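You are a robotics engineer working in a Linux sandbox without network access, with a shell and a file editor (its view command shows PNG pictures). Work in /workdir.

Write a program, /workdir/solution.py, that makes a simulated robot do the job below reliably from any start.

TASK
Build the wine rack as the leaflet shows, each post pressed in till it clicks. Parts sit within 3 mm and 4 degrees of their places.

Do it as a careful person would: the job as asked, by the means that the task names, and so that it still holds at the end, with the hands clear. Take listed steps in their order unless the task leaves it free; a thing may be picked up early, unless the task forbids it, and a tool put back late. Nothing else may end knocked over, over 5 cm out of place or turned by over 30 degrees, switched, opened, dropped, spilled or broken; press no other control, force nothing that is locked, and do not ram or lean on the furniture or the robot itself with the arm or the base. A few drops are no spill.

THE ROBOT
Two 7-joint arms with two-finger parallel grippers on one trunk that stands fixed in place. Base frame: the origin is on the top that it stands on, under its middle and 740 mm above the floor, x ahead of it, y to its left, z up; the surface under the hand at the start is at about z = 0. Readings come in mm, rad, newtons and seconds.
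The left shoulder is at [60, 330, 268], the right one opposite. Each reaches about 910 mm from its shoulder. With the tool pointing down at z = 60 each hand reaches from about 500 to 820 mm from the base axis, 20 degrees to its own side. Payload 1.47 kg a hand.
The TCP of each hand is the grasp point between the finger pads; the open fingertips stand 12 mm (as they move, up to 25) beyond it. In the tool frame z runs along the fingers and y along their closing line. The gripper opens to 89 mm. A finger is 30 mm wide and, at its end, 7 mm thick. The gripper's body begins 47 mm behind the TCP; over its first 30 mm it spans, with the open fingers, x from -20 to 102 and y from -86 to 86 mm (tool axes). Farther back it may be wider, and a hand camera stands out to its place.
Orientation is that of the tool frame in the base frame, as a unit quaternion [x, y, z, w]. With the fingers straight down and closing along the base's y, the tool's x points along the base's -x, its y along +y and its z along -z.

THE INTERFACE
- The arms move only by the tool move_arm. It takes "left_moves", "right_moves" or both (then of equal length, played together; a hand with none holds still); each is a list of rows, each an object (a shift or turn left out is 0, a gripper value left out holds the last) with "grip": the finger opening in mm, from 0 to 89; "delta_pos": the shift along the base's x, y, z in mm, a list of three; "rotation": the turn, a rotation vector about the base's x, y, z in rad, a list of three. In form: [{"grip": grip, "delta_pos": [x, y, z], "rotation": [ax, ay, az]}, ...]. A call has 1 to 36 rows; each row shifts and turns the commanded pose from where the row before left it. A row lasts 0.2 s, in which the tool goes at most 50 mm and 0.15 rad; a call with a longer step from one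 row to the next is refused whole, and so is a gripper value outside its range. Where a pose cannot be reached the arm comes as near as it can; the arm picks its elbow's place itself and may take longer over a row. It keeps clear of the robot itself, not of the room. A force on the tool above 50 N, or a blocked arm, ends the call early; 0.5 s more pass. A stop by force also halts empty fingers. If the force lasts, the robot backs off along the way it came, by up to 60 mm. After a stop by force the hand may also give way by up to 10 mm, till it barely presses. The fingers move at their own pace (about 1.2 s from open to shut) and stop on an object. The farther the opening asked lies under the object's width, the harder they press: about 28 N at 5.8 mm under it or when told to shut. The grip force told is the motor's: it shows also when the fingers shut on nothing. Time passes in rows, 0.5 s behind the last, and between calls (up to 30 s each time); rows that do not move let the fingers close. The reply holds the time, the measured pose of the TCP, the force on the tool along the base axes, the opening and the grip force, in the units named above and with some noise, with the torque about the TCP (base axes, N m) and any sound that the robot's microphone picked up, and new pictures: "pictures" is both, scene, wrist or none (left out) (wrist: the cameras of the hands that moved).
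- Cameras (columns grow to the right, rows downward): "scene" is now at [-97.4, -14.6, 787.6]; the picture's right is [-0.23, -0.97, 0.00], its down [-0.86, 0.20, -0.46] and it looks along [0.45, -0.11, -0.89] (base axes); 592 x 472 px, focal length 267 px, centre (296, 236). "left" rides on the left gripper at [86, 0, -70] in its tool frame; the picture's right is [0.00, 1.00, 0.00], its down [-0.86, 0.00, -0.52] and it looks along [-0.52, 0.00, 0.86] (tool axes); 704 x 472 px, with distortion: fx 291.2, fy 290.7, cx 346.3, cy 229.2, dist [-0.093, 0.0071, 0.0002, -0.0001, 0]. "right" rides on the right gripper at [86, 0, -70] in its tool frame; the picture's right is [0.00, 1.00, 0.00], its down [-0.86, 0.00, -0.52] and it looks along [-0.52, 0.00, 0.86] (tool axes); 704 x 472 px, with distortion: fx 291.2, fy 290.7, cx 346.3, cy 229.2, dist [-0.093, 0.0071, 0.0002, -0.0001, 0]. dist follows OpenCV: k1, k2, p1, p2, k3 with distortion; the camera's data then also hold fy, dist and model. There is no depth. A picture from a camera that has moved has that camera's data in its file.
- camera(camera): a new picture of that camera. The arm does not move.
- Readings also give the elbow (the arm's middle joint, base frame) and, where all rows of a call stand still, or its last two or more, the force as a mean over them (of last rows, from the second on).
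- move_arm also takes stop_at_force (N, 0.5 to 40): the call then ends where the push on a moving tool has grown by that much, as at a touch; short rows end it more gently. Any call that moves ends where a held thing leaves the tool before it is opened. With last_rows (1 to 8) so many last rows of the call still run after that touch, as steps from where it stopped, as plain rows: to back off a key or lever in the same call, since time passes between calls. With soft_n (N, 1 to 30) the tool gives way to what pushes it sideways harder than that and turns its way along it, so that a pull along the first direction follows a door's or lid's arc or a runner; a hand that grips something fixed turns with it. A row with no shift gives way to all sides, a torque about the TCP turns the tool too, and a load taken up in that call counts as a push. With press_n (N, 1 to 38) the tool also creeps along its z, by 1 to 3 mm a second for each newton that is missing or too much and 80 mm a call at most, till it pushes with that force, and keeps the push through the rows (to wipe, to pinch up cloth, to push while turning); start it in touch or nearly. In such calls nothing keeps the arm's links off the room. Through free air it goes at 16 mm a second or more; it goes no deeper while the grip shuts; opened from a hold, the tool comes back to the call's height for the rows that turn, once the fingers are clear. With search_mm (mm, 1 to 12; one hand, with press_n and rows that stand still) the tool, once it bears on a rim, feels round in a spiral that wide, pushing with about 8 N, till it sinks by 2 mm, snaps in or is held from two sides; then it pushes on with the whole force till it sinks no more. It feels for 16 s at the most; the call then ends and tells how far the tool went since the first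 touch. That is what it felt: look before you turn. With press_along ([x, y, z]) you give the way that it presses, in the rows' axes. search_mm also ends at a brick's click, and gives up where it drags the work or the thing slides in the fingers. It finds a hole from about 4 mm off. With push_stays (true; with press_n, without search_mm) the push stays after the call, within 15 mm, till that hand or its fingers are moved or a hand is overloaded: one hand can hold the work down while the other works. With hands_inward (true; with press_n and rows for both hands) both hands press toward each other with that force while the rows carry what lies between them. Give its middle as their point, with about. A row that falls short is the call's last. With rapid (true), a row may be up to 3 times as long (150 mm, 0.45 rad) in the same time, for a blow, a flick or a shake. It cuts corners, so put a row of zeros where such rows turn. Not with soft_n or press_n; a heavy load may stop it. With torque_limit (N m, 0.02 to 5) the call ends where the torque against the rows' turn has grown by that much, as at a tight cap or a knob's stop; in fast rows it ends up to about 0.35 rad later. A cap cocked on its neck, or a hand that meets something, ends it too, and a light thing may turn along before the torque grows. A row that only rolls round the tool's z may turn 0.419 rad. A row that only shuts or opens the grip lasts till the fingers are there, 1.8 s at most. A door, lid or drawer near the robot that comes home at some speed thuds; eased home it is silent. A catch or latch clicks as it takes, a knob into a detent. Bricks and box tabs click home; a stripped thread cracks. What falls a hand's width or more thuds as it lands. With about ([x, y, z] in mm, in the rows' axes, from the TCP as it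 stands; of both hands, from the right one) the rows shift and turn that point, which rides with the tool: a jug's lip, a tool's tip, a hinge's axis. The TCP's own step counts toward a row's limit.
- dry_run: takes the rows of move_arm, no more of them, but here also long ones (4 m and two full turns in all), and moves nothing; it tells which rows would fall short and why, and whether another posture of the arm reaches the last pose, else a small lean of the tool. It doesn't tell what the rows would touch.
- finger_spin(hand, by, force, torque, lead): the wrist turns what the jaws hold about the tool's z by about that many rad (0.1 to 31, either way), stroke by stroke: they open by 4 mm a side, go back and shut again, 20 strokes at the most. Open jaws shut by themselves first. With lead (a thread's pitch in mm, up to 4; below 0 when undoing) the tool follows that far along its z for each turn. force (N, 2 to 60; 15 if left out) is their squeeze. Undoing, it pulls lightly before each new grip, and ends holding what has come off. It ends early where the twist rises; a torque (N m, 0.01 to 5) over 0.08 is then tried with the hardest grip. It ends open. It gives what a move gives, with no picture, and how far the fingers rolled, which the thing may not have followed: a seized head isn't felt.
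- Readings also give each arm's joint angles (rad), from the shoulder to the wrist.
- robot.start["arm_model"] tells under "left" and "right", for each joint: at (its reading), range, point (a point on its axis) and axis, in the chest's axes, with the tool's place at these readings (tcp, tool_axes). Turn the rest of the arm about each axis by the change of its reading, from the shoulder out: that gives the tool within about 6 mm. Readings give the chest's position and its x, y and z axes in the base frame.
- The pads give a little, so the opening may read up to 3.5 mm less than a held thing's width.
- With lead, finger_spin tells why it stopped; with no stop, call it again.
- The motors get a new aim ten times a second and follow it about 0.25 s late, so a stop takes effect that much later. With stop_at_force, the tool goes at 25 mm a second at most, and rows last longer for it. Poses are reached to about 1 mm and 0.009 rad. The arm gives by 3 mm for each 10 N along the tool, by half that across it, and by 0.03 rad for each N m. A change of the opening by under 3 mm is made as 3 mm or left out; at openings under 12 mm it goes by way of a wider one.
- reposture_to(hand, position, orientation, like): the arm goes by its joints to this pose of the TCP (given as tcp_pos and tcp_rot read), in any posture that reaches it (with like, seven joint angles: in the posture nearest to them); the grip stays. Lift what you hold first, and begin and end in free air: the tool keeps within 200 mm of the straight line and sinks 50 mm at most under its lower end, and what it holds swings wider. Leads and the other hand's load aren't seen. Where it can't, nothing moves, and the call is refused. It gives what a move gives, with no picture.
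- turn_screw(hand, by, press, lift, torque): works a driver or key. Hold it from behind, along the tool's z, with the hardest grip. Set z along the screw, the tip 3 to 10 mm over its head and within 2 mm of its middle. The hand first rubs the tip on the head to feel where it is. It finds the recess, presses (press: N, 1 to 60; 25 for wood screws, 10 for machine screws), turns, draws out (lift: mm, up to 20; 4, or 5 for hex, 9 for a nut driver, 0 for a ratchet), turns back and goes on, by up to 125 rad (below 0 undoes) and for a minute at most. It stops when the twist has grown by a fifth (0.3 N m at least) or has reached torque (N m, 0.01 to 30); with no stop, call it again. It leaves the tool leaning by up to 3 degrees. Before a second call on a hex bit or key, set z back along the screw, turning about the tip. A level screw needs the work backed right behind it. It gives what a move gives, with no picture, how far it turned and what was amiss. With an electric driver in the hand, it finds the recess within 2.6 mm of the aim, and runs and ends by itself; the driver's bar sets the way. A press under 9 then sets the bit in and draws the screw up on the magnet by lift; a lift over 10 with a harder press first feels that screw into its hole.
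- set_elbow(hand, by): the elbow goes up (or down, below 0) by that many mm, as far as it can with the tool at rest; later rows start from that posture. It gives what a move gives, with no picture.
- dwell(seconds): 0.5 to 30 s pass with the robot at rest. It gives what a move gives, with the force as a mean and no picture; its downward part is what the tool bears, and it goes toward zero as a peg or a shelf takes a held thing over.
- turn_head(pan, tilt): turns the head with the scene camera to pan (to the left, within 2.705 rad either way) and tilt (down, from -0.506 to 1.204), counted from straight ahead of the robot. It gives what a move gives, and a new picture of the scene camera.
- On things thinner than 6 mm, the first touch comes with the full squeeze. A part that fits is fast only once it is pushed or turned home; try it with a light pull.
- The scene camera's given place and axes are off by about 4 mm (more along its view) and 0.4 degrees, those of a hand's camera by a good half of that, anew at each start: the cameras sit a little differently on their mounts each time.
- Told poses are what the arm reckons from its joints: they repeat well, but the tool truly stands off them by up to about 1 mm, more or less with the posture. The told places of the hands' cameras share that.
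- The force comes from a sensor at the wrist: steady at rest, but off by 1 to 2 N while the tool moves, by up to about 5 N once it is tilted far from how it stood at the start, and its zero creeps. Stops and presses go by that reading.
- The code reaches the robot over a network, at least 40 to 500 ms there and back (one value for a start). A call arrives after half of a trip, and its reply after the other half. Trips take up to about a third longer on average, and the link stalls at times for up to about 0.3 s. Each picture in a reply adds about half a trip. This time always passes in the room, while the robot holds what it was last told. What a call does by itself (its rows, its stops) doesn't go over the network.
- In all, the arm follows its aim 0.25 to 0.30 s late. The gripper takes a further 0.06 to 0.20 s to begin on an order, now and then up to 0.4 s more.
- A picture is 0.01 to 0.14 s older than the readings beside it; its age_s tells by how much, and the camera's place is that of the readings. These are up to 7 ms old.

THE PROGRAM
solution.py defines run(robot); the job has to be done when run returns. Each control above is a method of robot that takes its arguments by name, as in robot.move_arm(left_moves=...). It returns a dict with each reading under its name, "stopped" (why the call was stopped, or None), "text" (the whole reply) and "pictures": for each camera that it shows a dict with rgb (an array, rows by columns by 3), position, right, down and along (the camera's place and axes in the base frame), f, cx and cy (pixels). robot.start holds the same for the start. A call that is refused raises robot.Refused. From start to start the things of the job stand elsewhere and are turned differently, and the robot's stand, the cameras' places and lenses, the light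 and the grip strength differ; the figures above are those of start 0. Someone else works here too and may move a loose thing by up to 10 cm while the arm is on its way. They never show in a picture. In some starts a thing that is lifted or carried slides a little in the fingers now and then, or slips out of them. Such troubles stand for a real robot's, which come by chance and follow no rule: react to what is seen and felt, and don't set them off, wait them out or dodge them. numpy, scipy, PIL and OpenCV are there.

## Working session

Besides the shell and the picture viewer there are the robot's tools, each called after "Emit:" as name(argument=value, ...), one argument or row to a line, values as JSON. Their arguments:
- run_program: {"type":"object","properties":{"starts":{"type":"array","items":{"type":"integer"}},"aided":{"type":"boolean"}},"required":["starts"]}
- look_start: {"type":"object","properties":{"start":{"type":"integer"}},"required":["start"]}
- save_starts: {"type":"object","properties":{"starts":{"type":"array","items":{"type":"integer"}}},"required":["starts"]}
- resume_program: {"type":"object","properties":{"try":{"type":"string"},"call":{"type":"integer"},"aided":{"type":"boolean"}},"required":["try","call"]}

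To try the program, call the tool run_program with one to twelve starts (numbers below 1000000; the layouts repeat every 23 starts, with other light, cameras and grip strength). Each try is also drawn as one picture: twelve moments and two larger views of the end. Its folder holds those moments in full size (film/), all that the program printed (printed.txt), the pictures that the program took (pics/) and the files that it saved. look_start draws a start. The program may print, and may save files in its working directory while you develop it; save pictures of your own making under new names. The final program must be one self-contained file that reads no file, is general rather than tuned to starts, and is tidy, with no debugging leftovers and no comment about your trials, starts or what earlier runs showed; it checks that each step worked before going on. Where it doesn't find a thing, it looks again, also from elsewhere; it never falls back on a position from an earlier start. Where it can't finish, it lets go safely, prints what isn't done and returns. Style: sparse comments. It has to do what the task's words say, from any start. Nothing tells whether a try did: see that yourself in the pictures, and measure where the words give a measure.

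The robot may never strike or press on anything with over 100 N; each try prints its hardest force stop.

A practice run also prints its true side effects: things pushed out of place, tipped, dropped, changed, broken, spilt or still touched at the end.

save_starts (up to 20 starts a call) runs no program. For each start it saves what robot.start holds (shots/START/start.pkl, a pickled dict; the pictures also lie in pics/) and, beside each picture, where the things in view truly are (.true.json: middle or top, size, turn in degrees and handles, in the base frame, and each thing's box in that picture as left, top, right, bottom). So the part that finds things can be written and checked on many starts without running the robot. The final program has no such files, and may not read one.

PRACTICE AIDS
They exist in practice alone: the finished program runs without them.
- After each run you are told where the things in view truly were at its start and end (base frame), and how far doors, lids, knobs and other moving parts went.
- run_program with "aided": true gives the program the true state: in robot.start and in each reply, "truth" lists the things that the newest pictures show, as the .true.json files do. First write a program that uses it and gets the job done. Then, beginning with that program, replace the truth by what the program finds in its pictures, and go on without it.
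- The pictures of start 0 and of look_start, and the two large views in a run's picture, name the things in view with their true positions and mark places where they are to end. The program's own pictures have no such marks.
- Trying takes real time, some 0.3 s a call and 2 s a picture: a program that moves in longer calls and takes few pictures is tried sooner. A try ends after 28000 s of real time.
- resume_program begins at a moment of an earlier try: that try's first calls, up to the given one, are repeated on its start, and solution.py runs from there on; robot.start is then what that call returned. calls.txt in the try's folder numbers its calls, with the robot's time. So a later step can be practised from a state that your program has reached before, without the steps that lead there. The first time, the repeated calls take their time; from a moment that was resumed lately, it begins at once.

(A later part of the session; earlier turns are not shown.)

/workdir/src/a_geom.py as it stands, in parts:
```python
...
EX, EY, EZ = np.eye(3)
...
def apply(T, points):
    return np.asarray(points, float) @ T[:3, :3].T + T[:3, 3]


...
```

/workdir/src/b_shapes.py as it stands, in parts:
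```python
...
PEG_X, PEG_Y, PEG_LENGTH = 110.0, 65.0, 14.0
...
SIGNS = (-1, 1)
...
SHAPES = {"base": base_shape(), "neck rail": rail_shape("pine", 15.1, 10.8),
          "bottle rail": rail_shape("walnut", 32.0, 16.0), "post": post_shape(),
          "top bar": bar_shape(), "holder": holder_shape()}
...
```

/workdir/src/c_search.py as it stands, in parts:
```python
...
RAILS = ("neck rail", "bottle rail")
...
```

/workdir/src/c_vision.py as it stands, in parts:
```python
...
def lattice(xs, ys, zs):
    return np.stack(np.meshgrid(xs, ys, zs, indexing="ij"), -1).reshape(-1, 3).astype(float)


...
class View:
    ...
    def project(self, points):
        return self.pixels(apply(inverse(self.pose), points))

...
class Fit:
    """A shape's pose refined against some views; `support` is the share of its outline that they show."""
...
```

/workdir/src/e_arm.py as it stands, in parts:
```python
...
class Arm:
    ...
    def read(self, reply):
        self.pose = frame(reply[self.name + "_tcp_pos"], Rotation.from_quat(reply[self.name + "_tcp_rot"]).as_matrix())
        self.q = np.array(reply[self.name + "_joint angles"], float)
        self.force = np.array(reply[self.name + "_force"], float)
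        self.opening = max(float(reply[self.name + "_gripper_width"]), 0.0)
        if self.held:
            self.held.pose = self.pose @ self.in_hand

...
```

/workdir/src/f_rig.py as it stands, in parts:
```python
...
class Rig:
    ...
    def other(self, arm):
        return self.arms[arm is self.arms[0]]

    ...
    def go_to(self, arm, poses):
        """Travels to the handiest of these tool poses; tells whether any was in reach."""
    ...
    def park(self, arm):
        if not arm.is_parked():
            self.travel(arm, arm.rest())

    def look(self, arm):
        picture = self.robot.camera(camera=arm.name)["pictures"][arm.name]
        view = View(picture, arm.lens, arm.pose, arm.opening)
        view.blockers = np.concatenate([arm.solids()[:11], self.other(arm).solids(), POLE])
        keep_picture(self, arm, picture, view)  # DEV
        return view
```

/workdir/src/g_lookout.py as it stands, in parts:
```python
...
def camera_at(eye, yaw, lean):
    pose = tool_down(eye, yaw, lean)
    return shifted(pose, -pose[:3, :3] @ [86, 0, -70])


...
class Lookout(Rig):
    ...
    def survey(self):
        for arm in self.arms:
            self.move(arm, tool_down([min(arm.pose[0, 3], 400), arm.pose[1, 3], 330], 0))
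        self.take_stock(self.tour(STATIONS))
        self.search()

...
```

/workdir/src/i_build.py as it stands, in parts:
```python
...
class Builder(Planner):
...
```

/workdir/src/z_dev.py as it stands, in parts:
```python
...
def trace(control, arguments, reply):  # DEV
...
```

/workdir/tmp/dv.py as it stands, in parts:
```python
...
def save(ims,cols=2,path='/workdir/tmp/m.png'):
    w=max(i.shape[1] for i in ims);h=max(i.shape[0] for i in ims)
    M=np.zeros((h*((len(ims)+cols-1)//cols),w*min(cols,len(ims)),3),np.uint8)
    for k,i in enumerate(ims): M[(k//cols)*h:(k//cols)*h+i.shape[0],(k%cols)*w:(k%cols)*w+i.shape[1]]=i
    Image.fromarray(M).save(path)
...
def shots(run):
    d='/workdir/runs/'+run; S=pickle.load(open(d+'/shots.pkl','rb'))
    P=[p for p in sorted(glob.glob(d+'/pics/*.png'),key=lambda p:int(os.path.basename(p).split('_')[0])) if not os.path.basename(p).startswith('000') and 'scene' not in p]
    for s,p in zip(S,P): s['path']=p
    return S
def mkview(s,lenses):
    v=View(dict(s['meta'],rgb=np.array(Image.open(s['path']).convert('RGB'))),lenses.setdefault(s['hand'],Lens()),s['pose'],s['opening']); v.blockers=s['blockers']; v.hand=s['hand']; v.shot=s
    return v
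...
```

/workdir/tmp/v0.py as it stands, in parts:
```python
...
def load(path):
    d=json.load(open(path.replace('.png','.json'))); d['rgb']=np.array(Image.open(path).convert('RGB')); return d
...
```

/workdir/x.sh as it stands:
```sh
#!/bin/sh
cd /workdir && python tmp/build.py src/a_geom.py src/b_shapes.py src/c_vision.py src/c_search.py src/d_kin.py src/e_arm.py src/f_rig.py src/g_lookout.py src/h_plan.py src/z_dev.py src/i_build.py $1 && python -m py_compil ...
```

Emit:
run_program(
  starts=[4,2,1,7,13],
)

```text
start 4: the program ran to its end; ended at 1830 s after 928 calls; force stops 0; side effects: none; picture: runs/016_start4/film.png
truly, at the start (base frame, mm): wine rack base middle [338.0, 130.0, 18.0], turned -73.0 degrees; neck rail middle [290.0, 331.0, 18.0], turned 3.0 degrees; bottle rail middle [142.0, 119.0, 18.0], turned 76.0 degrees; neck rail middle [333.0, 382.0, 18.0], turned 3.0 degrees; bottle rail middle [359.0, -123.0, 18.0], turned 4.0 degrees; neck rail middle [208.0, 448.0, 18.0], turned 1.0 degrees; bottle rail middle [136.0, -151.0, 18.0], turned 95.0 degrees; top bar middle [410.0, 668.0, 16.0], turned 99.0 degrees; top bar middle [335.0, -373.0, 16.0], turned 99.0 degrees; rack post middle [245.0, 535.0, 51.0], turned -90.0 degrees; rack post middle [310.0, 535.0, 51.0], turned -90.0 degrees; rack post middle [245.0, -215.0, 51.0], turned -90.0 degrees; rack post middle [310.0, -215.0, 51.0], turned -90.0 degrees; rack post middle [375.0, 535.0, 51.0], turned -90.0 degrees; rack post middle [440.0, 535.0, 51.0], turned -90.0 degrees; rack post middle [375.0, -215.0, 51.0], turned -90.0 degrees
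truly, at the end (base frame, mm): wine rack base middle [338.0, 130.0, 18.0], turned -73.0 degrees; neck rail middle [400.0, 149.0, 142.0], turned -73.0 degrees; bottle rail middle [276.0, 110.0, 244.0], turned 107.0 degrees; neck rail middle [400.0, 149.0, 40.0], turned -73.0 degrees; bottle rail middle [276.0, 110.0, 142.0], turned 107.0 degrees; neck rail middle [400.0, 149.0, 244.0], turned -72.0 degrees; bottle rail middle [276.0, 111.0, 40.0], turned -73.0 degrees; top bar middle [371.0, 25.0, 264.0], turned 107.0 degrees; top bar middle [490.0, 274.0, 16.0], turned 180.0 degrees; rack post middle [432.0, 44.0, 193.0], turned 72.0 degrees; rack post middle [367.0, 254.0, 193.0], turned -136.0 degrees; rack post middle [432.0, 44.0, 91.0], turned -72.0 degrees; rack post middle [244.0, 216.0, 91.0], turned -38.0 degrees; rack post middle [308.0, 5.0, 193.0], turned 157.0 degrees; rack post middle [244.0, 215.0, 193.0], turned -152.0 degrees; rack post middle [308.0, 5.0, 91.0], turned -126.0 degrees
Not done: the post of step 5 stands in its hole but did not click.
Not done: the post of step 6 stands in its hole but did not click.
Not done, as the rack is not where it was. Still to be put in: 2 x top bar

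start 2: the program ran to its end; ended at 1711 s after 928 calls; force stops 0; side effects: none; picture: runs/016_start2/film.png
truly, at the start (base frame, mm): wine rack base middle [238.0, -95.0, 18.0], turned -26.0 degrees; neck rail middle [595.0, -12.0, 18.0], turned 34.0 degrees; bottle rail middle [349.0, -280.0, 18.0], turned -8.0 degrees; neck rail middle [319.0, 180.0, 18.0], turned 155.0 degrees; bottle rail middle [349.0, -356.0, 18.0], turned -1.0 degrees; neck rail middle [365.0, 440.0, 18.0], turned 9.0 degrees; bottle rail middle [301.0, -409.0, 18.0], turned -2.0 degrees; top bar middle [546.0, 265.0, 16.0], turned 114.0 degrees; top bar middle [430.0, -624.0, 16.0], turned 115.0 degrees; rack post middle [245.0, 285.0, 51.0], turned -90.0 degrees; rack post middle [310.0, 285.0, 51.0], turned -90.0 degrees; rack post middle [245.0, -465.0, 51.0], turned -90.0 degrees; rack post middle [310.0, -465.0, 51.0], turned -90.0 degrees; rack post middle [375.0, 285.0, 51.0], turned -90.0 degrees; rack post middle [440.0, 285.0, 51.0], turned -90.0 degrees; rack post middle [375.0, -465.0, 51.0], turned -90.0 degrees
truly, at the end (base frame, mm): wine rack base middle [238.0, -96.0, 18.0], turned -26.0 degrees; neck rail middle [266.0, -36.0, 142.0], turned -26.0 degrees; bottle rail middle [210.0, -154.0, 142.0], turned -26.0 degrees; neck rail middle [266.0, -37.0, 40.0], turned -26.0 degrees; bottle rail middle [210.0, -154.0, 40.0], turned -26.0 degrees; neck rail middle [265.0, -36.0, 244.0], turned -26.0 degrees; bottle rail middle [210.0, -153.0, 244.0], turned -26.0 degrees; top bar middle [337.0, -142.0, 264.0], turned 155.0 degrees; top bar middle [138.0, -48.0, 264.0], turned 155.0 degrees; rack post middle [111.0, -106.0, 193.0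], turned -80.0 degrees; rack post middle [111.0, -106.0, 91.0], turned -11.0 degrees; rack post middle [365.0, -84.0, 193.0], turned -119.0 degrees; rack post middle [167.0, 11.0, 193.0], turned -124.0 degrees; rack post middle [167.0, 11.0, 91.0], turned 16.0 degrees; rack post middle [365.0, -84.0, 91.0], turned -13.0 degrees; leaflet middle [619.0, -434.0, 133.0], turned -94.0 degrees
Not done, as a top bar is not where it was. Still to be put in: 1 x top bar

start 1: the program ran to its end; ended at 567 s after 370 calls; force stops 0; side effects: none; picture: runs/016_start1/film.png
truly, at the start (base frame, mm): wine rack base middle [234.0, 81.0, 18.0], turned 93.0 degrees; neck rail middle [414.0, 74.0, 18.0], turned -115.0 degrees; bottle rail middle [242.0, -114.0, 18.0], turned 179.0 degrees; neck rail middle [356.0, 272.0, 18.0], turned -8.0 degrees; bottle rail middle [273.0, -181.0, 18.0], turned -1.0 degrees; neck rail middle [302.0, 379.0, 18.0], turned 3.0 degrees; bottle rail middle [329.0, -254.0, 18.0], turned 5.0 degrees; top bar middle [261.0, 521.0, 19.0], turned -58.0 degrees; top bar middle [370.0, -478.0, 16.0], turned 52.0 degrees; rack post middle [245.0, 435.0, 51.0], turned -90.0 degrees; rack post middle [310.0, 435.0, 51.0], turned -90.0 degrees; rack post middle [245.0, -315.0, 51.0], turned -90.0 degrees; rack post middle [310.0, -315.0, 51.0], turned -90.0 degrees; rack post middle [375.0, 435.0, 51.0], turned -90.0 degrees; rack post middle [440.0, 435.0, 51.0], turned -90.0 degrees; rack post middle [375.0, -315.0, 51.0], turned -90.0 degrees
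truly, at the end (base frame, mm): wine rack base middle [172.0, 137.0, 18.0], turned 86.0 degrees; neck rail middle [238.0, 132.0, 40.0], turned -94.0 degrees; bottle rail middle [108.0, 142.0, 40.0], turned -94.0 degrees; neck rail middle [237.0, 133.0, 142.0], turned -94.0 degrees; bottle rail middle [107.0, 142.0, 142.0], turned 86.0 degrees; neck rail middle [302.0, 379.0, 18.0], turned 3.0 degrees; bottle rail middle [329.0, -254.0, 18.0], turned 5.0 degrees; top bar middle [261.0, 521.0, 19.0], turned -58.0 degrees; top bar middle [370.0, -478.0, 16.0], turned 52.0 degrees; rack post middle [229.0, 23.0, 193.0], turned 164.0 degrees; rack post middle [246.0, 242.0, 91.0], turned -151.0 degrees; rack post middle [116.0, 251.0, 91.0], turned 172.0 degrees; rack post middle [246.0, 242.0, 193.0], turned -51.0 degrees; rack post middle [100.0, 32.0, 91.0], turned -117.0 degrees; rack post middle [230.0, 23.0, 91.0], turned -161.0 degrees; rack post middle [170.0, 184.0, 69.0], turned -168.0 degrees
Not done, as no post can be reached. Still to be put in: 1 x post, 1 x neck rail, 1 x bottle rail, 2 x top bar

start 7: the program ran to its end; ended at 1006 s after 587 calls; force stops 0; side effects: none; picture: runs/016_start7/film.png
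truly, at the start (base frame, mm): wine rack base middle [206.0, -84.0, 18.0], turned 67.0 degrees; neck rail middle [414.0, -1.0, 18.0], turned 93.0 degrees; bottle rail middle [483.0, 37.0, 18.0], turned -81.0 degrees; neck rail middle [221.0, 174.0, 18.0], turned 180.0 degrees; bottle rail middle [340.0, -285.0, 18.0], turned -8.0 degrees; neck rail middle [471.0, 263.0, 18.0], turned 12.0 degrees; bottle rail middle [416.0, -356.0, 18.0], turned 179.0 degrees; top bar middle [401.0, 495.0, 16.0], turned 70.0 degrees; top bar middle [343.0, -475.0, 20.0], turned -90.0 degrees; rack post middle [245.0, 335.0, 51.0], turned -90.0 degrees; rack post middle [310.0, 335.0, 51.0], turned -90.0 degrees; rack post middle [245.0, -415.0, 51.0], turned -90.0 degrees; rack post middle [310.0, -415.0, 51.0], turned -90.0 degrees; rack post middle [375.0, 335.0, 51.0], turned -90.0 degrees; rack post middle [440.0, 335.0, 51.0], turned -90.0 degrees; rack post middle [375.0, -415.0, 51.0], turned -90.0 degrees
truly, at the end (base frame, mm): wine rack base middle [205.0, -87.0, 18.0], turned 68.0 degrees; neck rail middle [265.0, -113.0, 40.0], turned 68.0 degrees; bottle rail middle [146.0, -63.0, 142.0], turned -113.0 degrees; neck rail middle [265.0, -112.0, 244.0], turned -112.0 degrees; bottle rail middle [145.0, -62.0, 40.0], turned 68.0 degrees; neck rail middle [265.0, -112.0, 142.0], turned -112.0 degrees; bottle rail middle [146.0, -63.0, 244.0], turned -113.0 degrees; top bar middle [401.0, 495.0, 16.0], turned 70.0 degrees; top bar middle [222.0, -321.0, 16.0], turned -90.0 degrees; rack post middle [188.0, 39.0, 193.0], turned -156.0 degrees; rack post middle [223.0, -214.0, 193.0], turned -94.0 degrees; rack post middle [103.0, -164.0, 193.0], turned 14.0 degrees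; rack post middle [103.0, -164.0, 91.0], turned -12.0 degrees; rack post middle [307.0, -10.0, 193.0], turned -157.0 degrees; rack post middle [187.0, 39.0, 91.0], turned -153.0 degrees; rack post middle [307.0, -11.0, 91.0], turned 40.0 degrees
Not done: the post of step 9 stands in its hole but did not click.
Not done: the post of step 10 stands in its hole but did not click.
Not done, as the rack is not where it was. Still to be put in: 2 x top bar

start 13: the program ran to its end; ended at 970 s after 570 calls; force stops 0; side effects: none; picture: runs/016_start13/film.png
truly, at the start (base frame, mm): wine rack base middle [426.0, -10.0, 18.0], turned 84.0 degrees; neck rail middle [240.0, 445.0, 18.0], turned 36.0 degrees; bottle rail middle [343.0, -215.0, 18.0], turned -12.0 degrees; neck rail middle [439.0, 223.0, 18.0], turned 152.0 degrees; bottle rail middle [332.0, -298.0, 18.0], turned 4.0 degrees; neck rail middle [194.0, 32.0, 18.0], turned -50.0 degrees; bottle rail middle [357.0, -353.0, 18.0], turned -5.0 degrees; top bar middle [454.0, 464.0, 16.0], turned -112.0 degrees; top bar middle [327.0, -570.0, 11.0], turned 121.0 degrees; rack post middle [245.0, 335.0, 51.0], turned -90.0 degrees; rack post middle [310.0, 335.0, 51.0], turned -90.0 degrees; rack post middle [245.0, -415.0, 51.0], turned -90.0 degrees; rack post middle [310.0, -415.0, 51.0], turned -90.0 degrees; rack post middle [375.0, 335.0, 51.0], turned -90.0 degrees; rack post middle [440.0, 335.0, 51.0], turned -90.0 degrees; rack post middle [375.0, -415.0, 51.0], turned -90.0 degrees
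truly, at the end (base frame, mm): wine rack base middle [426.0, -10.0, 18.0], turned 84.0 degrees; neck rail middle [490.0, -18.0, 244.0], turned 84.0 degrees; bottle rail middle [362.0, -4.0, 40.0], turned 84.0 degrees; neck rail middle [491.0, -18.0, 142.0], turned 84.0 degrees; bottle rail middle [362.0, -4.0, 142.0], turned 84.0 degrees; neck rail middle [491.0, -17.0, 40.0], turned -96.0 degrees; bottle rail middle [220.0, -1.0, 18.0], turned 90.0 degrees; top bar middle [454.0, 464.0, 16.0], turned -112.0 degrees; top bar middle [327.0, -570.0, 11.0], turned 121.0 degrees; rack post middle [351.0, -113.0, 193.0], turned -147.0 degrees; rack post middle [373.0, 106.0, 91.0], turned -145.0 degrees; rack post middle [374.0, 106.0, 193.0], turned -19.0 degrees; rack post middle [350.0, -113.0, 91.0], turned -37.0 degrees; rack post middle [479.0, -127.0, 193.0], turned -131.0 degrees; rack post middle [503.0, 92.0, 193.0], turned -115.0 degrees; rack post middle [503.0, 92.0, 91.0], turned -21.0 degrees
Not done: the post of step 3 stands in its hole but did not click.
Not done: the post of step 4 stands in its hole but did not click.
Not done, as the rack is not where it was. Still to be put in: 1 x bottle rail, 2 x top bar
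```

```bash
cd /workdir
for s in 4 13 7; do echo == $s; awk '/^STEP/{st=$2} /bear |thumb|down \[|search \[/{print st, $0}' runs/016_start$s/trace.txt | awk -v s=$s '(s==4&&($1==5||$1==6))||(s==13&&($1==3||$1==4||$1==5))||(s==7&&$1==9)' | cut -c1-150 | head -24; done
```

```text
== 4
5     down [ 0.3  -0.45 -0.25 -0.05 -0.05 -0.12] [-0.1  0.4  1.3] [] 
5       bear 20 20.0 [-0.4  0.1 -0.7 -0.  -0.  -0. ] [ 1.1  2.6 21.2] []
5       bear 26 24.8 [-0.2  0.  -2.2 -0.   0.   0. ] [ 1.2  0.2 21.2] []
5     thumb [ 0.37 -0.84 -0.67 -0.05 -0.07 -0.11] [0.  0.1 0.6] []
5       bear 26 26.0 [-1.   0.9 -0.6 -0.  -0.  -0. ] [ 1.7 -1.2 24.8] []
5       bear 34 35.2 [-1.   0.9 -0.7  0.   0.   0. ] [ 0.9 -0.4 34.7] []
5       bear 39 39.5 [-1.1  0.9 -0.7 -0.  -0.   0. ] [ 1.   0.4 39.5] []
5       bear 43 43.0 [-0.9  0.8 -0.8  0.  -0.  -0. ] [-0.4  1.1 45. ] []
5     thumb [ 0.46 -0.45 -0.47 -0.05 -0.16 -0.04] [-0.3 -0.1  0.7] []
5       bear 26 26.0 [-0.4  0.4 -0.4 -0.   0.   0. ] [ 0.8  0.7 25.7] []
5       bear 34 34.3 [-0.4  0.4 -0.4 -0.  -0.   0. ] [-0.1  1.7 35.7] []
5       bear 39 37.6 [-0.4  0.3 -0.4  0.   0.   0. ] [ 0.9  2.  38.6] []
5       bear 43 42.0 [-0.4  0.4 -0.5 -0.  -0.   0. ] [ 0.3  0.6 43.2] []
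6     down [  0.92  -0.78 -12.81   0.02  -0.08  -0.  ] [-0.4 -0.2  0. ] [] 
6     search [ 0.8  -0.65  0.69  0.91  0.29 -0.3 ] [-0.2  3.7  7.4] [] ['the left tool went since the first touch: [0.5, -0.4, -0.9]']
6       bear 20 20.0 [-0.5  -0.2  -1.    0.   -0.    0.02] [ 0.4  1.2 22.6] []
6       bear 26 23.4 [-0.6   0.   -2.    0.   -0.01  0.02] [ 2.5 -0.3 22.6] []
6     thumb [-0.14 -0.49 -0.42  0.11 -0.13 -0.24] [ 0.  -0.4  0.8] []
6       bear 26 26.0 [-0.1   0.   -0.2   0.   -0.01 -0.  ] [-1.3  0.3 25.8] []
6       bear 34 34.2 [-0.1  0.1 -0.3 -0.  -0.   0. ] [-0.6 -1.1 33.8] []
6       bear 39 39.4 [-0.2  -0.1  -0.3   0.01 -0.01 -0.  ] [-0.1  1.  37.3] []
6       bear 43 45.1 [-0.2   0.   -0.3   0.   -0.01  0.  ] [-0.5  0.8 42.2] []
6     thumb [ 0.27 -0.46 -0.52  0.02  0.05 -0.11] [-0.2 -0.4  1.1] []
6       bear 26 26.0 [ 0.    0.4  -0.3   0.01 -0.   -0.  ] [-1.  -0.2 25.6] []
== 13
3     down [-0.1   0.43  0.17  0.01  0.09  0.12] [-0.4  0.1  0.7] [] 
3       bear 20 20.0 [-0.2   0.1  -0.1  -0.01 -0.   -0.  ] [ 0.8 -0.2 20.9] []
3       bear 26 25.1 [-0.1   0.2  -2.9  -0.01 -0.   -0.  ] [ 1.6  1.  21.6] []
3     thumb [ 0.77  0.87 -0.18  0.08  0.11 -0.06] [0.2 0.1 0.5] []
3       bear 26 26.0 [-1.  -0.4 -0.5  0.   0.   0. ] [ 0.9  1.1 25.7] []
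3       bear 34 34.3 [-0.8  -0.2  -0.6  -0.01  0.01  0.  ] [ 0.5 -0.5 34.8] []
3       bear 39 38.5 [-0.8  -0.3  -0.5  -0.    0.01  0.  ] [-0.6 -0.3 40. ] []
3       bear 43 41.5 [-0.6  -0.3  -0.5  -0.    0.01  0.  ] [-0.1 -0.8 42.8] []
3     thumb [ 0.41  0.88  0.02 -0.07  0.11 -0.06] [-0.1  0.   0.3] []
3       bear 26 26.0 [-0.3  0.2 -0.4  0.   0.   0. ] [ 1.   1.3 26.3] []
3       bear 34 33.7 [-0.2   0.3  -0.5  -0.    0.01  0.  ] [ 0.7  1.1 35.1] []
3       bear 39 37.6 [-0.1   0.3  -0.5  -0.    0.01  0.  ] [ 0.3  0.1 39.8] []
3       bear 43 40.8 [-0.1   0.2  -0.5   0.    0.01  0.  ] [ 1.2  1.1 42.2] []
4     down [  0.83   0.44 -11.4   -0.03   0.19  -0.01] [-0.2 -0.1 -0.3] [] 
4     search [ 1.76  1.31  2.21 -1.09 -0.06  0.06] [-2.1 -1.1  7.6] [] ['the right tool went since the first touch: [0.8, 1.0, -0.9]']
4       bear 20 20.0 [ 0.1  -0.4  -7.6  -0.    0.   -0.02] [ 1.2  0.7 19.2] []
4       bear 26 26.8 [ -0.1   -1.   -11.7   -0.01   0.01  -0.02] [ 3.5  2.2 21.2] []
4     thumb [ 0.34  0.02  0.23 -0.02  0.08  0.07] [0.  0.2 0.1] []
4       bear 26 26.0 [ 0.   0.1 -0.2 -0.   0.  -0. ] [ 0.7  0.3 28.8] []
4       bear 34 31.2 [ 0.1   0.2  -0.2  -0.01  0.    0.  ] [ 0.4  0.1 33.8] []
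4       bear 39 36.4 [ 0.2   0.3  -0.3  -0.01  0.    0.  ] [-0.8 -1.1 41.6] []
4       bear 43 37.8 [ 0.2  0.2 -0.3 -0.   0.   0. ] [-0.6 -0.2 42.4] []
4     thumb [ 0.13 -0.06  0.23 -0.02 -0.08 -0.1 ] [ 0.   0.1 -0.3] []
4       bear 26 26.0 [ 0.3  0.3 -0.3  0.   0.  -0. ] [ 0.4  0.  29.4] []
== 7
9     down [ 0.61  1.11 -0.35  0.11 -0.14  0.07] [-0.1  0.7  0.4] [] 
9       bear 20 20.0 [-1.1   0.6  -0.9   0.   -0.    0.01] [ 0.1 -0.4 20.8] []
9       bear 26 25.2 [-0.8  0.6 -5.5  0.   0.   0. ] [ 0.2 -3.2 21.3] []
9     thumb [ 0.16  0.52 -0.86  0.03 -0.24  0.11] [-0.3  0.   0.3] []
9       bear 26 26.0 [-0.5  0.2 -0.5 -0.  -0.  -0. ] [-0.2 -0.7 25.7] []
9       bear 34 34.3 [-0.4  0.1 -0.6 -0.   0.  -0. ] [-0.2 -0.9 33. ] []
9       bear 39 40.3 [-0.8   0.2  -0.7   0.    0.01  0.  ] [ 0.6 -1.7 38.9] []
9       bear 43 44.4 [-0.4   0.2  -0.6   0.    0.01  0.  ] [-0.2 -1.2 42. ] []
9     thumb [ 0.12  0.82 -0.66  0.25  0.1  -0.02] [-0.1 -0.1  0.6] []
9       bear 26 26.0 [-1.1   0.4  -0.1   0.01  0.    0.01] [-0.2 -1.4 25.6] []
9       bear 34 34.4 [-0.8   0.4  -0.2   0.    0.01  0.01] [-0.7 -1.8 32.6] []
9       bear 39 40.8 [-0.9   0.6  -0.2  -0.    0.01  0.  ] [-0.3 -2.  38.5] []
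9       bear 43 45.3 [-0.7   0.4  -0.3   0.    0.01  0.  ] [-0.7 -1.2 43. ] []
```

```bash
cd /workdir && for s in 4 2 1 7 13; do echo == $s; awk '/^STEP/{st=$2} /SETBACK|REFUSED|left the tool/{print st, substr($0,1,70)}' runs/016_start$s/trace.txt | uniq -c | head -14; done
```

```text
== 4
      1 15 SETBACK the top bar doesn't sit
      2 15 SETBACK the rack is not where it was
      1 15 SETBACK a top bar is not where it was
      2 15 SETBACK the rack is not where it was
      1 15    REFUSED [491.02 299.05 409.16 -89.85  -1.81 179.87] [-1.59  0.45  2
      2 15 SETBACK the rack is not where it was
== 2
      1 16 SETBACK the top bar doesn't sit
      5 16 SETBACK no top bar can be reached
      2 16 SETBACK a top bar is not where it was
== 1
      1 3 SETBACK a neck rail is not where it was
      1 7    #200 t=285/319 left rep dq 0.74  -> [354.2, 271.4, 141.2] F[0.0, 0.
      1 7 SETBACK the neck rail slipped out of the left hand
      1 12 SETBACK the post doesn't sit
      7 12 SETBACK no post can be reached
== 7
      1 13 SETBACK the neck rail didn't go in
      3 15 SETBACK the rack is not where it was
      2 15    REFUSED [ 470.15 -188.46  348.19   71.72  -63.24  145.48] [ 0.79 -0
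      1 15    REFUSED [ 446.3  -257.33  275.95   29.34  -57.53  174.52] [ 0.71 -0
      1 15    REFUSED [ 425.05 -260.94  258.17   23.19  -47.29  176.5 ] [ 0.82 -0
      1 15    REFUSED [ 362.77 -268.64  147.98   20.2   -35.1   178.85] [ 0.72 -0
      1 15    REFUSED [ 410.18 -230.43  224.34   54.99  -44.24  157.75] [ 0.81 -0
      1 15 SETBACK the right arm found no free way
      2 15 SETBACK the rack is not where it was
      1 15    REFUSED [429.74 -65.47 174.84  58.4  -38.52 169.33] [-1.29  0.2   2
      2 15 SETBACK the rack is not where it was
== 13
      2 13 SETBACK the neck rail didn't go in
      1 14 SETBACK the bottle rail didn't go in
      7 14 SETBACK the rack is not where it was
```

```bash
cd /workdir
cat tmp/vs.py; ls tmp/*.png start0/pics runs/016_start13/pics | head -30; python - <<'E'
import json
t=json.load(open('/workdir/shots/13/pics/000_scene.true.json'))
for x in t['things']:
    if 'rail' in x['name'] or 'leaf' in x['name']: print({k:v for k,v in x.items() if k!='box'})
print([k for k in t])
E
```

```text
from dv import *
def shotview(run,n):
    S=shots(run); s=min(S,key=lambda s:abs(s['n']-n)); v=mkview(s,{}); v.lens.error=s['error']; return v,s
if __name__=='__main__':
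    run=sys.argv[1]; ims=[]; k=float(os.environ.get('K',1))
    for n in sys.argv[2:]:
        v,s=shotview(run,int(n)); P=[Part(k_,p) for k_,p,h in s['parts']]; print(s['n'],s['path'],show(s['pose']))
        im=draw(v,P,k=2,rot=False) if not os.environ.get('RAW') else cv2.resize(np.array(Image.open(s['path']).convert('RGB')),None,fx=2,fy=2,interpolation=cv2.INTER_CUBIC)
        ims.append(cv2.resize(im,None,fx=k/2,fy=k/2,interpolation=cv2.INTER_AREA))
    save(ims,2 if k<=1.2 else 1)
tmp/leaf.png
tmp/m.png
tmp/m0.png
tmp/m1.png
tmp/m2.png
tmp/m3.png

runs/016_start13/pics:
000_left.json
000_left.png
000_right.json
000_right.png
000_scene.json
000_scene.png
009_left.json
009_left.png
011_left.json
011_left.png
013_left.json
013_left.png
018_left.json
018_left.png
021_left.json
021_left.png
023_left.json
023_left.png
031_right.json
031_right.png
033_right.json
033_right.png
{'name': 'neck rail', 'centre': [240.0, 445.0, 18.0], 'size': [250.0, 22.0, 36.0], 'yaw': 36.0, 'tilt': 0, 'foot_top_z': [0.0, 36.0]}
{'name': 'bottle rail', 'centre': [343.0, -215.0, 18.0], 'size': [250.0, 22.0, 36.0], 'yaw': -12.0, 'tilt': 0, 'foot_top_z': [0.0, 36.0]}
{'name': 'neck rail', 'centre': [439.0, 223.0, 18.0], 'size': [250.0, 22.0, 36.0], 'yaw': 152.0, 'tilt': 0, 'foot_top_z': [0.0, 36.0]}
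{'name': 'bottle rail', 'centre': [332.0, -298.0, 18.0], 'size': [250.0, 22.0, 36.0], 'yaw': 4.0, 'tilt': 0, 'foot_top_z': [0.0, 36.0]}
{'name': 'neck rail', 'centre': [194.0, 32.0, 18.0], 'size': [250.0, 22.0, 36.0], 'yaw': -50.0, 'tilt': 0, 'foot_top_z': [0.0, 36.0]}
{'name': 'bottle rail', 'centre': [357.0, -353.0, 18.0], 'size': [250.0, 22.0, 36.0], 'yaw': -5.0, 'tilt': 0, 'foot_top_z': [0.0, 36.0]}
['time_s', 'things']
```

View /workdir/tmp/leaf.png

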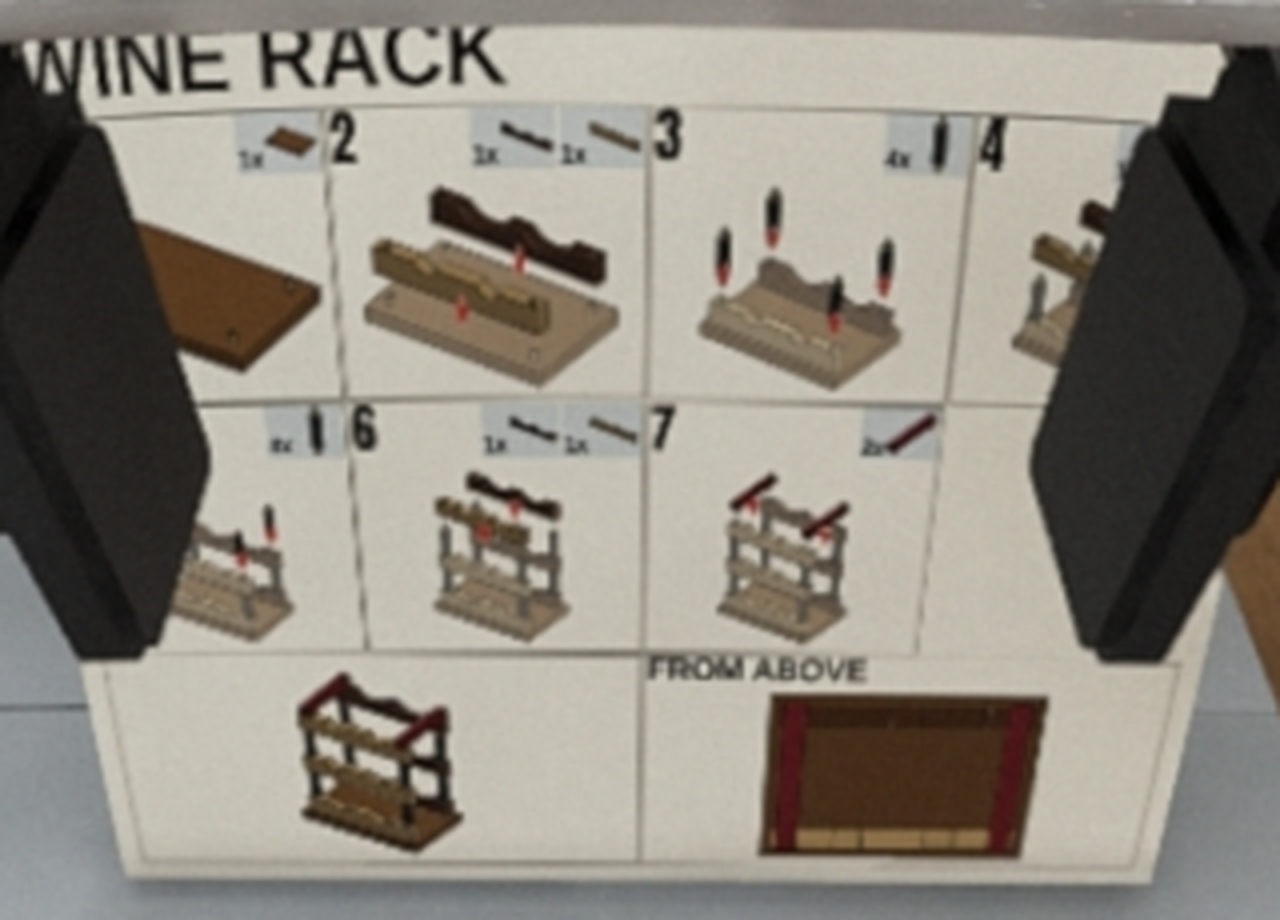

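```bash
cd /workdir/tmp && cat > t4.py <<'E'
from vs import *
import re
run=sys.argv[1]; S=shots(run); T=open(f'/workdir/runs/{run}/trace.txt').read().split('\n')
ims=[]
for i,l in enumerate(T):
    m=re.match(r'STEP (\d+) (neck|bottle) rail call (\d+)',l)
    if not m or 'pick' not in T[i+1]: continue
    xy=np.array(re.findall(r'-?\d+\.?\d*',T[i+1])[:2],float); n=int(m[3])
    s=[s for s in S if s['n']>n][0]; v=mkview(s,{}); v.lens.error=s['error']
    k,P,_=min([p for p in s['parts'] if 'rail' in p[0]],key=lambda p:np.linalg.norm(p[1][:2,3]-xy))
    P=Fit(SHAPES[k],P,[v]).pose
    g=lattice(np.arange(-130,130,.2),np.arange(-16,16,.2),[18]); px=v.project(apply(P,g)).reshape(1300,160,2).transpose(1,0,2)
    raw=np.array(Image.open(s['path']).convert('RGB'))
    im=cv2.remap(raw,px[...,0].astype(np.float32),px[...,1].astype(np.float32),cv2.INTER_CUBIC); cv2.putText(im,f'{m[1]} {xy.round()}',(560,20),0,.6,(255,0,0),2); ims.append(im)
save(ims,1)
E
python t4.py 016_start13
```

```text
(no output)
```

View /workdir/tmp/m.png

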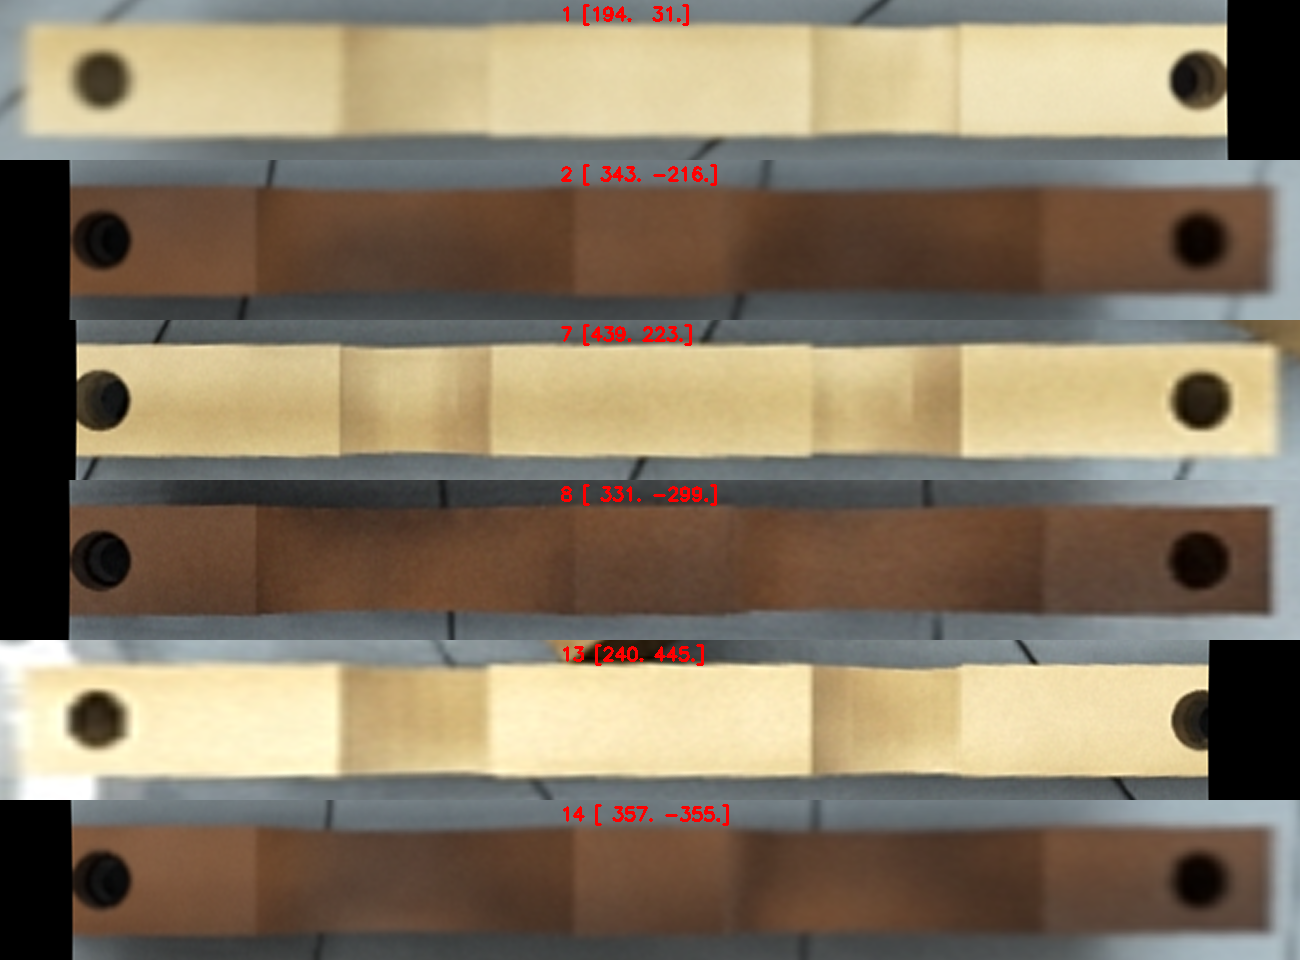

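```bash
cd /workdir && awk '/^STEP/{st=$2} st>=15&&/bear |thumb|down \[|search \[|sits|pick|SETB/{print st, $0}' runs/016_start2/trace.txt | cut -c1-140 | head -24; cd tmp; python - <<'E'
from dv import *
for s in range(23):
    th=json.load(open(f'/workdir/shots/{s}/pics/000_scene.true.json'))['things']
    b=[t['centre'] for t in th if 'base' in t['name']]; ys=[t['centre'][1] for t in th if 'post' in t['name']]; mid=max(ys)-375
    print(s,'mid',mid,' | '.join(' '.join('(%d,%d)'%(t['centre'][0],abs(t['centre'][1]-mid)) for t in th if t['name']==k) for k in RAILS))
E
```

```text
15   pick left [546.29 265.99  15.9   23.94  -0.01   1.65] grasp [ 0.  0. 20.  0. -0.  0.] 44.0 0.42
15     down [-0.39  0.55 -0.15 -0.27 -0.05 -0.05] [ 0.   0.  -0.4] [] 
15       bear 20 20.0 [-0.3  0.6 -0.6 -0.   0.   0. ] [-1.   0.6 21.4] []
15       bear 26 24.6 [-0.1  0.7 -3.8  0.  -0.   0. ] [ 1.2 -2.1 21.6] []
15     sits [-5.01  0.04  2.97  0.12 -0.68  0.  ] 0.91 0.87 88.0
15     thumb [-0.06  0.43 -1.63  0.16 -0.04  0.1 ] [ 0.   0.2 -0.3] []
15       bear 26 26.0 [-0.3  0.2 -0.3 -0.   0.   0. ] [ 0.   1.5 28.4] []
15       bear 34 31.6 [-0.3  0.2 -0.3 -0.  -0.   0. ] [ 0.5  1.  33.9] []
15       bear 39 36.7 [-0.1  0.2 -0.3 -0.   0.  -0. ] [-0.3  1.1 39.3] []
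15       bear 43 40.4 [-0.1 -0.1 -0.3  0.   0.   0. ] [-1.6  3.3 43.7] []
15     thumb [-0.23  0.37 -1.76 -0.09 -0.04  0.1 ] [-0.5  0.2 -0.1] []
15       bear 26 26.0 [-0.3 -0.5 -0.2  0.  -0.  -0. ] [-0.5  0.4 28.9] []
15       bear 34 31.1 [ 0.  -0.4 -0.2  0.   0.   0. ] [-0.9  0.9 35.2] []
15       bear 39 34.9 [-0.2 -0.5  0.   0.   0.   0. ] [-0.2  0.7 39.9] []
15       bear 43 38.0 [-0.2 -0.5 -0.1  0.  -0.  -0. ] [-0.6  0.9 43.3] []
16   pick right [ 429.77 -624.33   15.92   25.18   -0.03  178.58] grasp [ 25.  -0. -20.   0.   0. 180.] 44.0 0.46
16     down [  1.     0.09 -15.66   0.18   0.11   0.03] [-0.5  0.2 -0.5] [] 
16     search [ 2.26  1.97 -1.85 -0.39  0.33  0.16] [-0.2  1.   0.4] [] ['the left tool went since the first touch: [-2.3, -0.4, -13.7]']
16       bear 20 20.0 [ 0.   0.2 -0.1  0.   0.   0. ] [ 0.2  2.4 20.5] []
16       bear 26 25.5 [-0.1  0.8 -1.9 -0.  -0.   0. ] [ 0.2  0.7 21.7] []
16     sits [-0.68 -6.36  3.4  -0.46 -1.58  0.47] 0.95 0.09 88.0
16     sits [-0.18 -6.08  2.45 -0.48 -0.11  1.01] 0.76 0.14 494.0
16 SETBACK the top bar doesn't sit
16 SETBACK no top bar can be reached
0 mid -190.0 (314,223) (92,261) (495,308) | (301,203) (182,258) (328,316)
1 mid 60.0 (414,14) (356,212) (302,319) | (242,174) (273,241) (329,314)
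2 mid -90.0 (595,78) (319,270) (365,530) | (349,190) (349,266) (301,319)
3 mid 60.0 (335,214) (384,261) (310,318) | (373,177) (517,263) (291,309)
4 mid 160.0 (290,171) (333,222) (208,288) | (142,41) (359,283) (136,311)
5 mid 60.0 (528,91) (357,520) (601,303) | (262,167) (237,260) (302,325)
6 mid 60.0 (331,185) (306,277) (551,290) | (382,150) (356,236) (314,311)
7 mid -40.0 (414,39) (221,214) (471,303) | (483,77) (340,245) (416,316)
8 mid 160.0 (317,176) (245,251) (297,312) | (351,172) (120,243) (354,276)
9 mid -40.0 (267,203) (350,252) (315,302) | (305,198) (353,265) (389,321)
10 mid 110.0 (436,294) (190,25) (46,403) | (319,204) (300,252) (319,307)
11 mid 160.0 (292,156) (288,237) (315,306) | (248,147) (134,259) (502,441)
12 mid -40.0 (442,182) (486,245) (390,315) | (365,161) (386,289) (176,85)
13 mid -40.0 (240,485) (439,263) (194,72) | (343,175) (332,258) (357,313)
14 mid 110.0 (138,30) (269,234) (341,530) | (335,175) (520,300) (88,278)
15 mid 110.0 (145,7) (346,265) (279,307) | (277,162) (254,528) (308,259)
16 mid 60.0 (348,196) (398,251) (347,308) | (350,195) (167,250) (327,315)
17 mid 160.0 (356,194) (299,299) (324,500) | (572,46) (382,249) (390,521)
18 mid -140.0 (561,372) (306,296) (212,214) | (289,170) (355,233) (144,320)
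19 mid 60.0 (511,169) (194,171) (400,278) | (301,156) (199,255) (295,302)
20 mid -40.0 (532,150) (232,264) (374,319) | (360,182) (334,235) (292,300)
21 mid -140.0 (350,195) (126,204) (358,311) | (515,313) (285,275) (327,520)
22 mid 110.0 (178,241) (467,146) (560,381) | (444,58) (351,260) (317,324)
```

```bash
cd /workdir && cat > tmp/x_hole.py <<'E'
from i_build import *  # DEV


def run(robot):
    B = Builder(robot)
    B.survey()
    out = []
    for part in [p for p in B.parts if p.kind in RAILS]:
        for e in SIGNS:
            spot = apply(part.pose, [e * PEG_X, 0, 18])
            arm = B.arms[int(spot[1] < 0)]
            B.park(B.other(arm))
            ok = False
            for h, lean in ((110, 0.6), (130, 0.55), (150, 0.5), (170, 0.4)):
                if B.go_to(arm, [camera_at(spot + h * EZ, yaw, lean) for yaw in np.arange(8) * np.pi / 4]):
                    v = B.look(arm)
                    out.append((v.number, part.kind, part.pose, e, h))
                    break
    pickle.dump(out, open("holes.pkl", "wb"))
E
./x.sh tmp/x_hole.py
```

```text
(no output)
```

Emit:
run_program(
  starts=[13],
)

```text
start 13: the program ran to its end; ended at 166 s after 84 calls; force stops 1, the hardest at 50 N; side effects: none; picture: runs/017_start13/film.png
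truly, at the start (base frame, mm): wine rack base middle [426.0, -10.0, 18.0], turned 84.0 degrees; neck rail middle [240.0, 445.0, 18.0], turned 36.0 degrees; bottle rail middle [343.0, -215.0, 18.0], turned -12.0 degrees; neck rail middle [439.0, 223.0, 18.0], turned 152.0 degrees; bottle rail middle [332.0, -298.0, 18.0], turned 4.0 degrees; neck rail middle [194.0, 32.0, 18.0], turned -50.0 degrees; bottle rail middle [357.0, -353.0, 18.0], turned -5.0 degrees; top bar middle [454.0, 464.0, 16.0], turned -112.0 degrees; top bar middle [327.0, -570.0, 11.0], turned 121.0 degrees; rack post middle [245.0, 335.0, 51.0], turned -90.0 degrees; rack post middle [310.0, 335.0, 51.0], turned -90.0 degrees; rack post middle [245.0, -415.0, 51.0], turned -90.0 degrees; rack post middle [310.0, -415.0, 51.0], turned -90.0 degrees; rack post middle [375.0, 335.0, 51.0], turned -90.0 degrees; rack post middle [440.0, 335.0, 51.0], turned -90.0 degrees; rack post middle [375.0, -415.0, 51.0], turned -90.0 degrees
truly, at the end (base frame, mm): wine rack base middle [426.0, -10.0, 18.0], turned 84.0 degrees; neck rail middle [240.0, 445.0, 18.0], turned 36.0 degrees; bottle rail middle [343.0, -215.0, 18.0], turned -12.0 degrees; neck rail middle [443.0, 232.0, 11.0], turned 164.0 degrees; bottle rail middle [332.0, -298.0, 18.0], turned 4.0 degrees; neck rail middle [194.0, 32.0, 18.0], turned -50.0 degrees; bottle rail middle [357.0, -353.0, 18.0], turned -5.0 degrees; top bar middle [454.0, 464.0, 16.0], turned -112.0 degrees; top bar middle [327.0, -570.0, 11.0], turned 121.0 degrees; rack post middle [245.0, 335.0, 51.0], turned -90.0 degrees; rack post middle [310.0, 335.0, 51.0], turned -90.0 degrees; rack post middle [245.0, -415.0, 51.0], turned -90.0 degrees; rack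 post middle [310.0, -415.0, 51.0], turned -90.0 degrees; rack post middle [375.0, 335.0, 51.0], turned -90.0 degrees; rack post middle [440.0, 335.0, 51.0], turned -90.0 degrees; rack post middle [375.0, -415.0, 51.0], turned -90.0 degrees
```

```bash
cd /workdir/tmp && grep -B2 "stopped" ../runs/017_start13/trace.txt | cut -c1-200 | head -5; cat > t5.py <<'E'
from vs import *
run='017_start13'; S={s['n']:s for s in shots(run)}; ims=[]
for n,k,P,e,h in pickle.load(open(f'/workdir/runs/{run}/holes.pkl','rb')):
    s=S[n]; v=mkview(s,{}); v.lens.error=s['error']
    g=lattice(np.arange(-10,10,.1)+e*110,np.arange(-10,10,.1),[18]); px=v.project(apply(P,g)).reshape(200,200,2).transpose(1,0,2)
    raw=np.array(Image.open(s['path']).convert('RGB'))
    im=cv2.remap(raw,px[...,0].astype(np.float32),px[...,1].astype(np.float32),cv2.INTER_CUBIC); im=(255*(im/255)**.5).astype(np.uint8)
    cv2.putText(im,f'{P[:2,3].round()} {h}',(2,14),0,.45,(255,0,0),1); ims.append(im)
save(ims,6)
E
python t5.py
```

```text
   #45 t=95/81 left rep dq 0.01  -> [146.2, 92.8, 39.7] F[-0.1, 0.4, -1.3] w88.9 
   #47 t=98/83 left rep dq 0.01  -> [224.8, -35.9, 123.2] F[-0.1, 0.6, -1.6] w88.9 
   #48 t=100/85 left rep dq 0.08  -> [512.0, 168.2, 42.4] F[0.8, 0.2, 1.2] w88.9 ['stops so far: 1, the hardest at 50 N', 'stopped (left hand): the force on the tool passed its limit at 50 N (the read
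```

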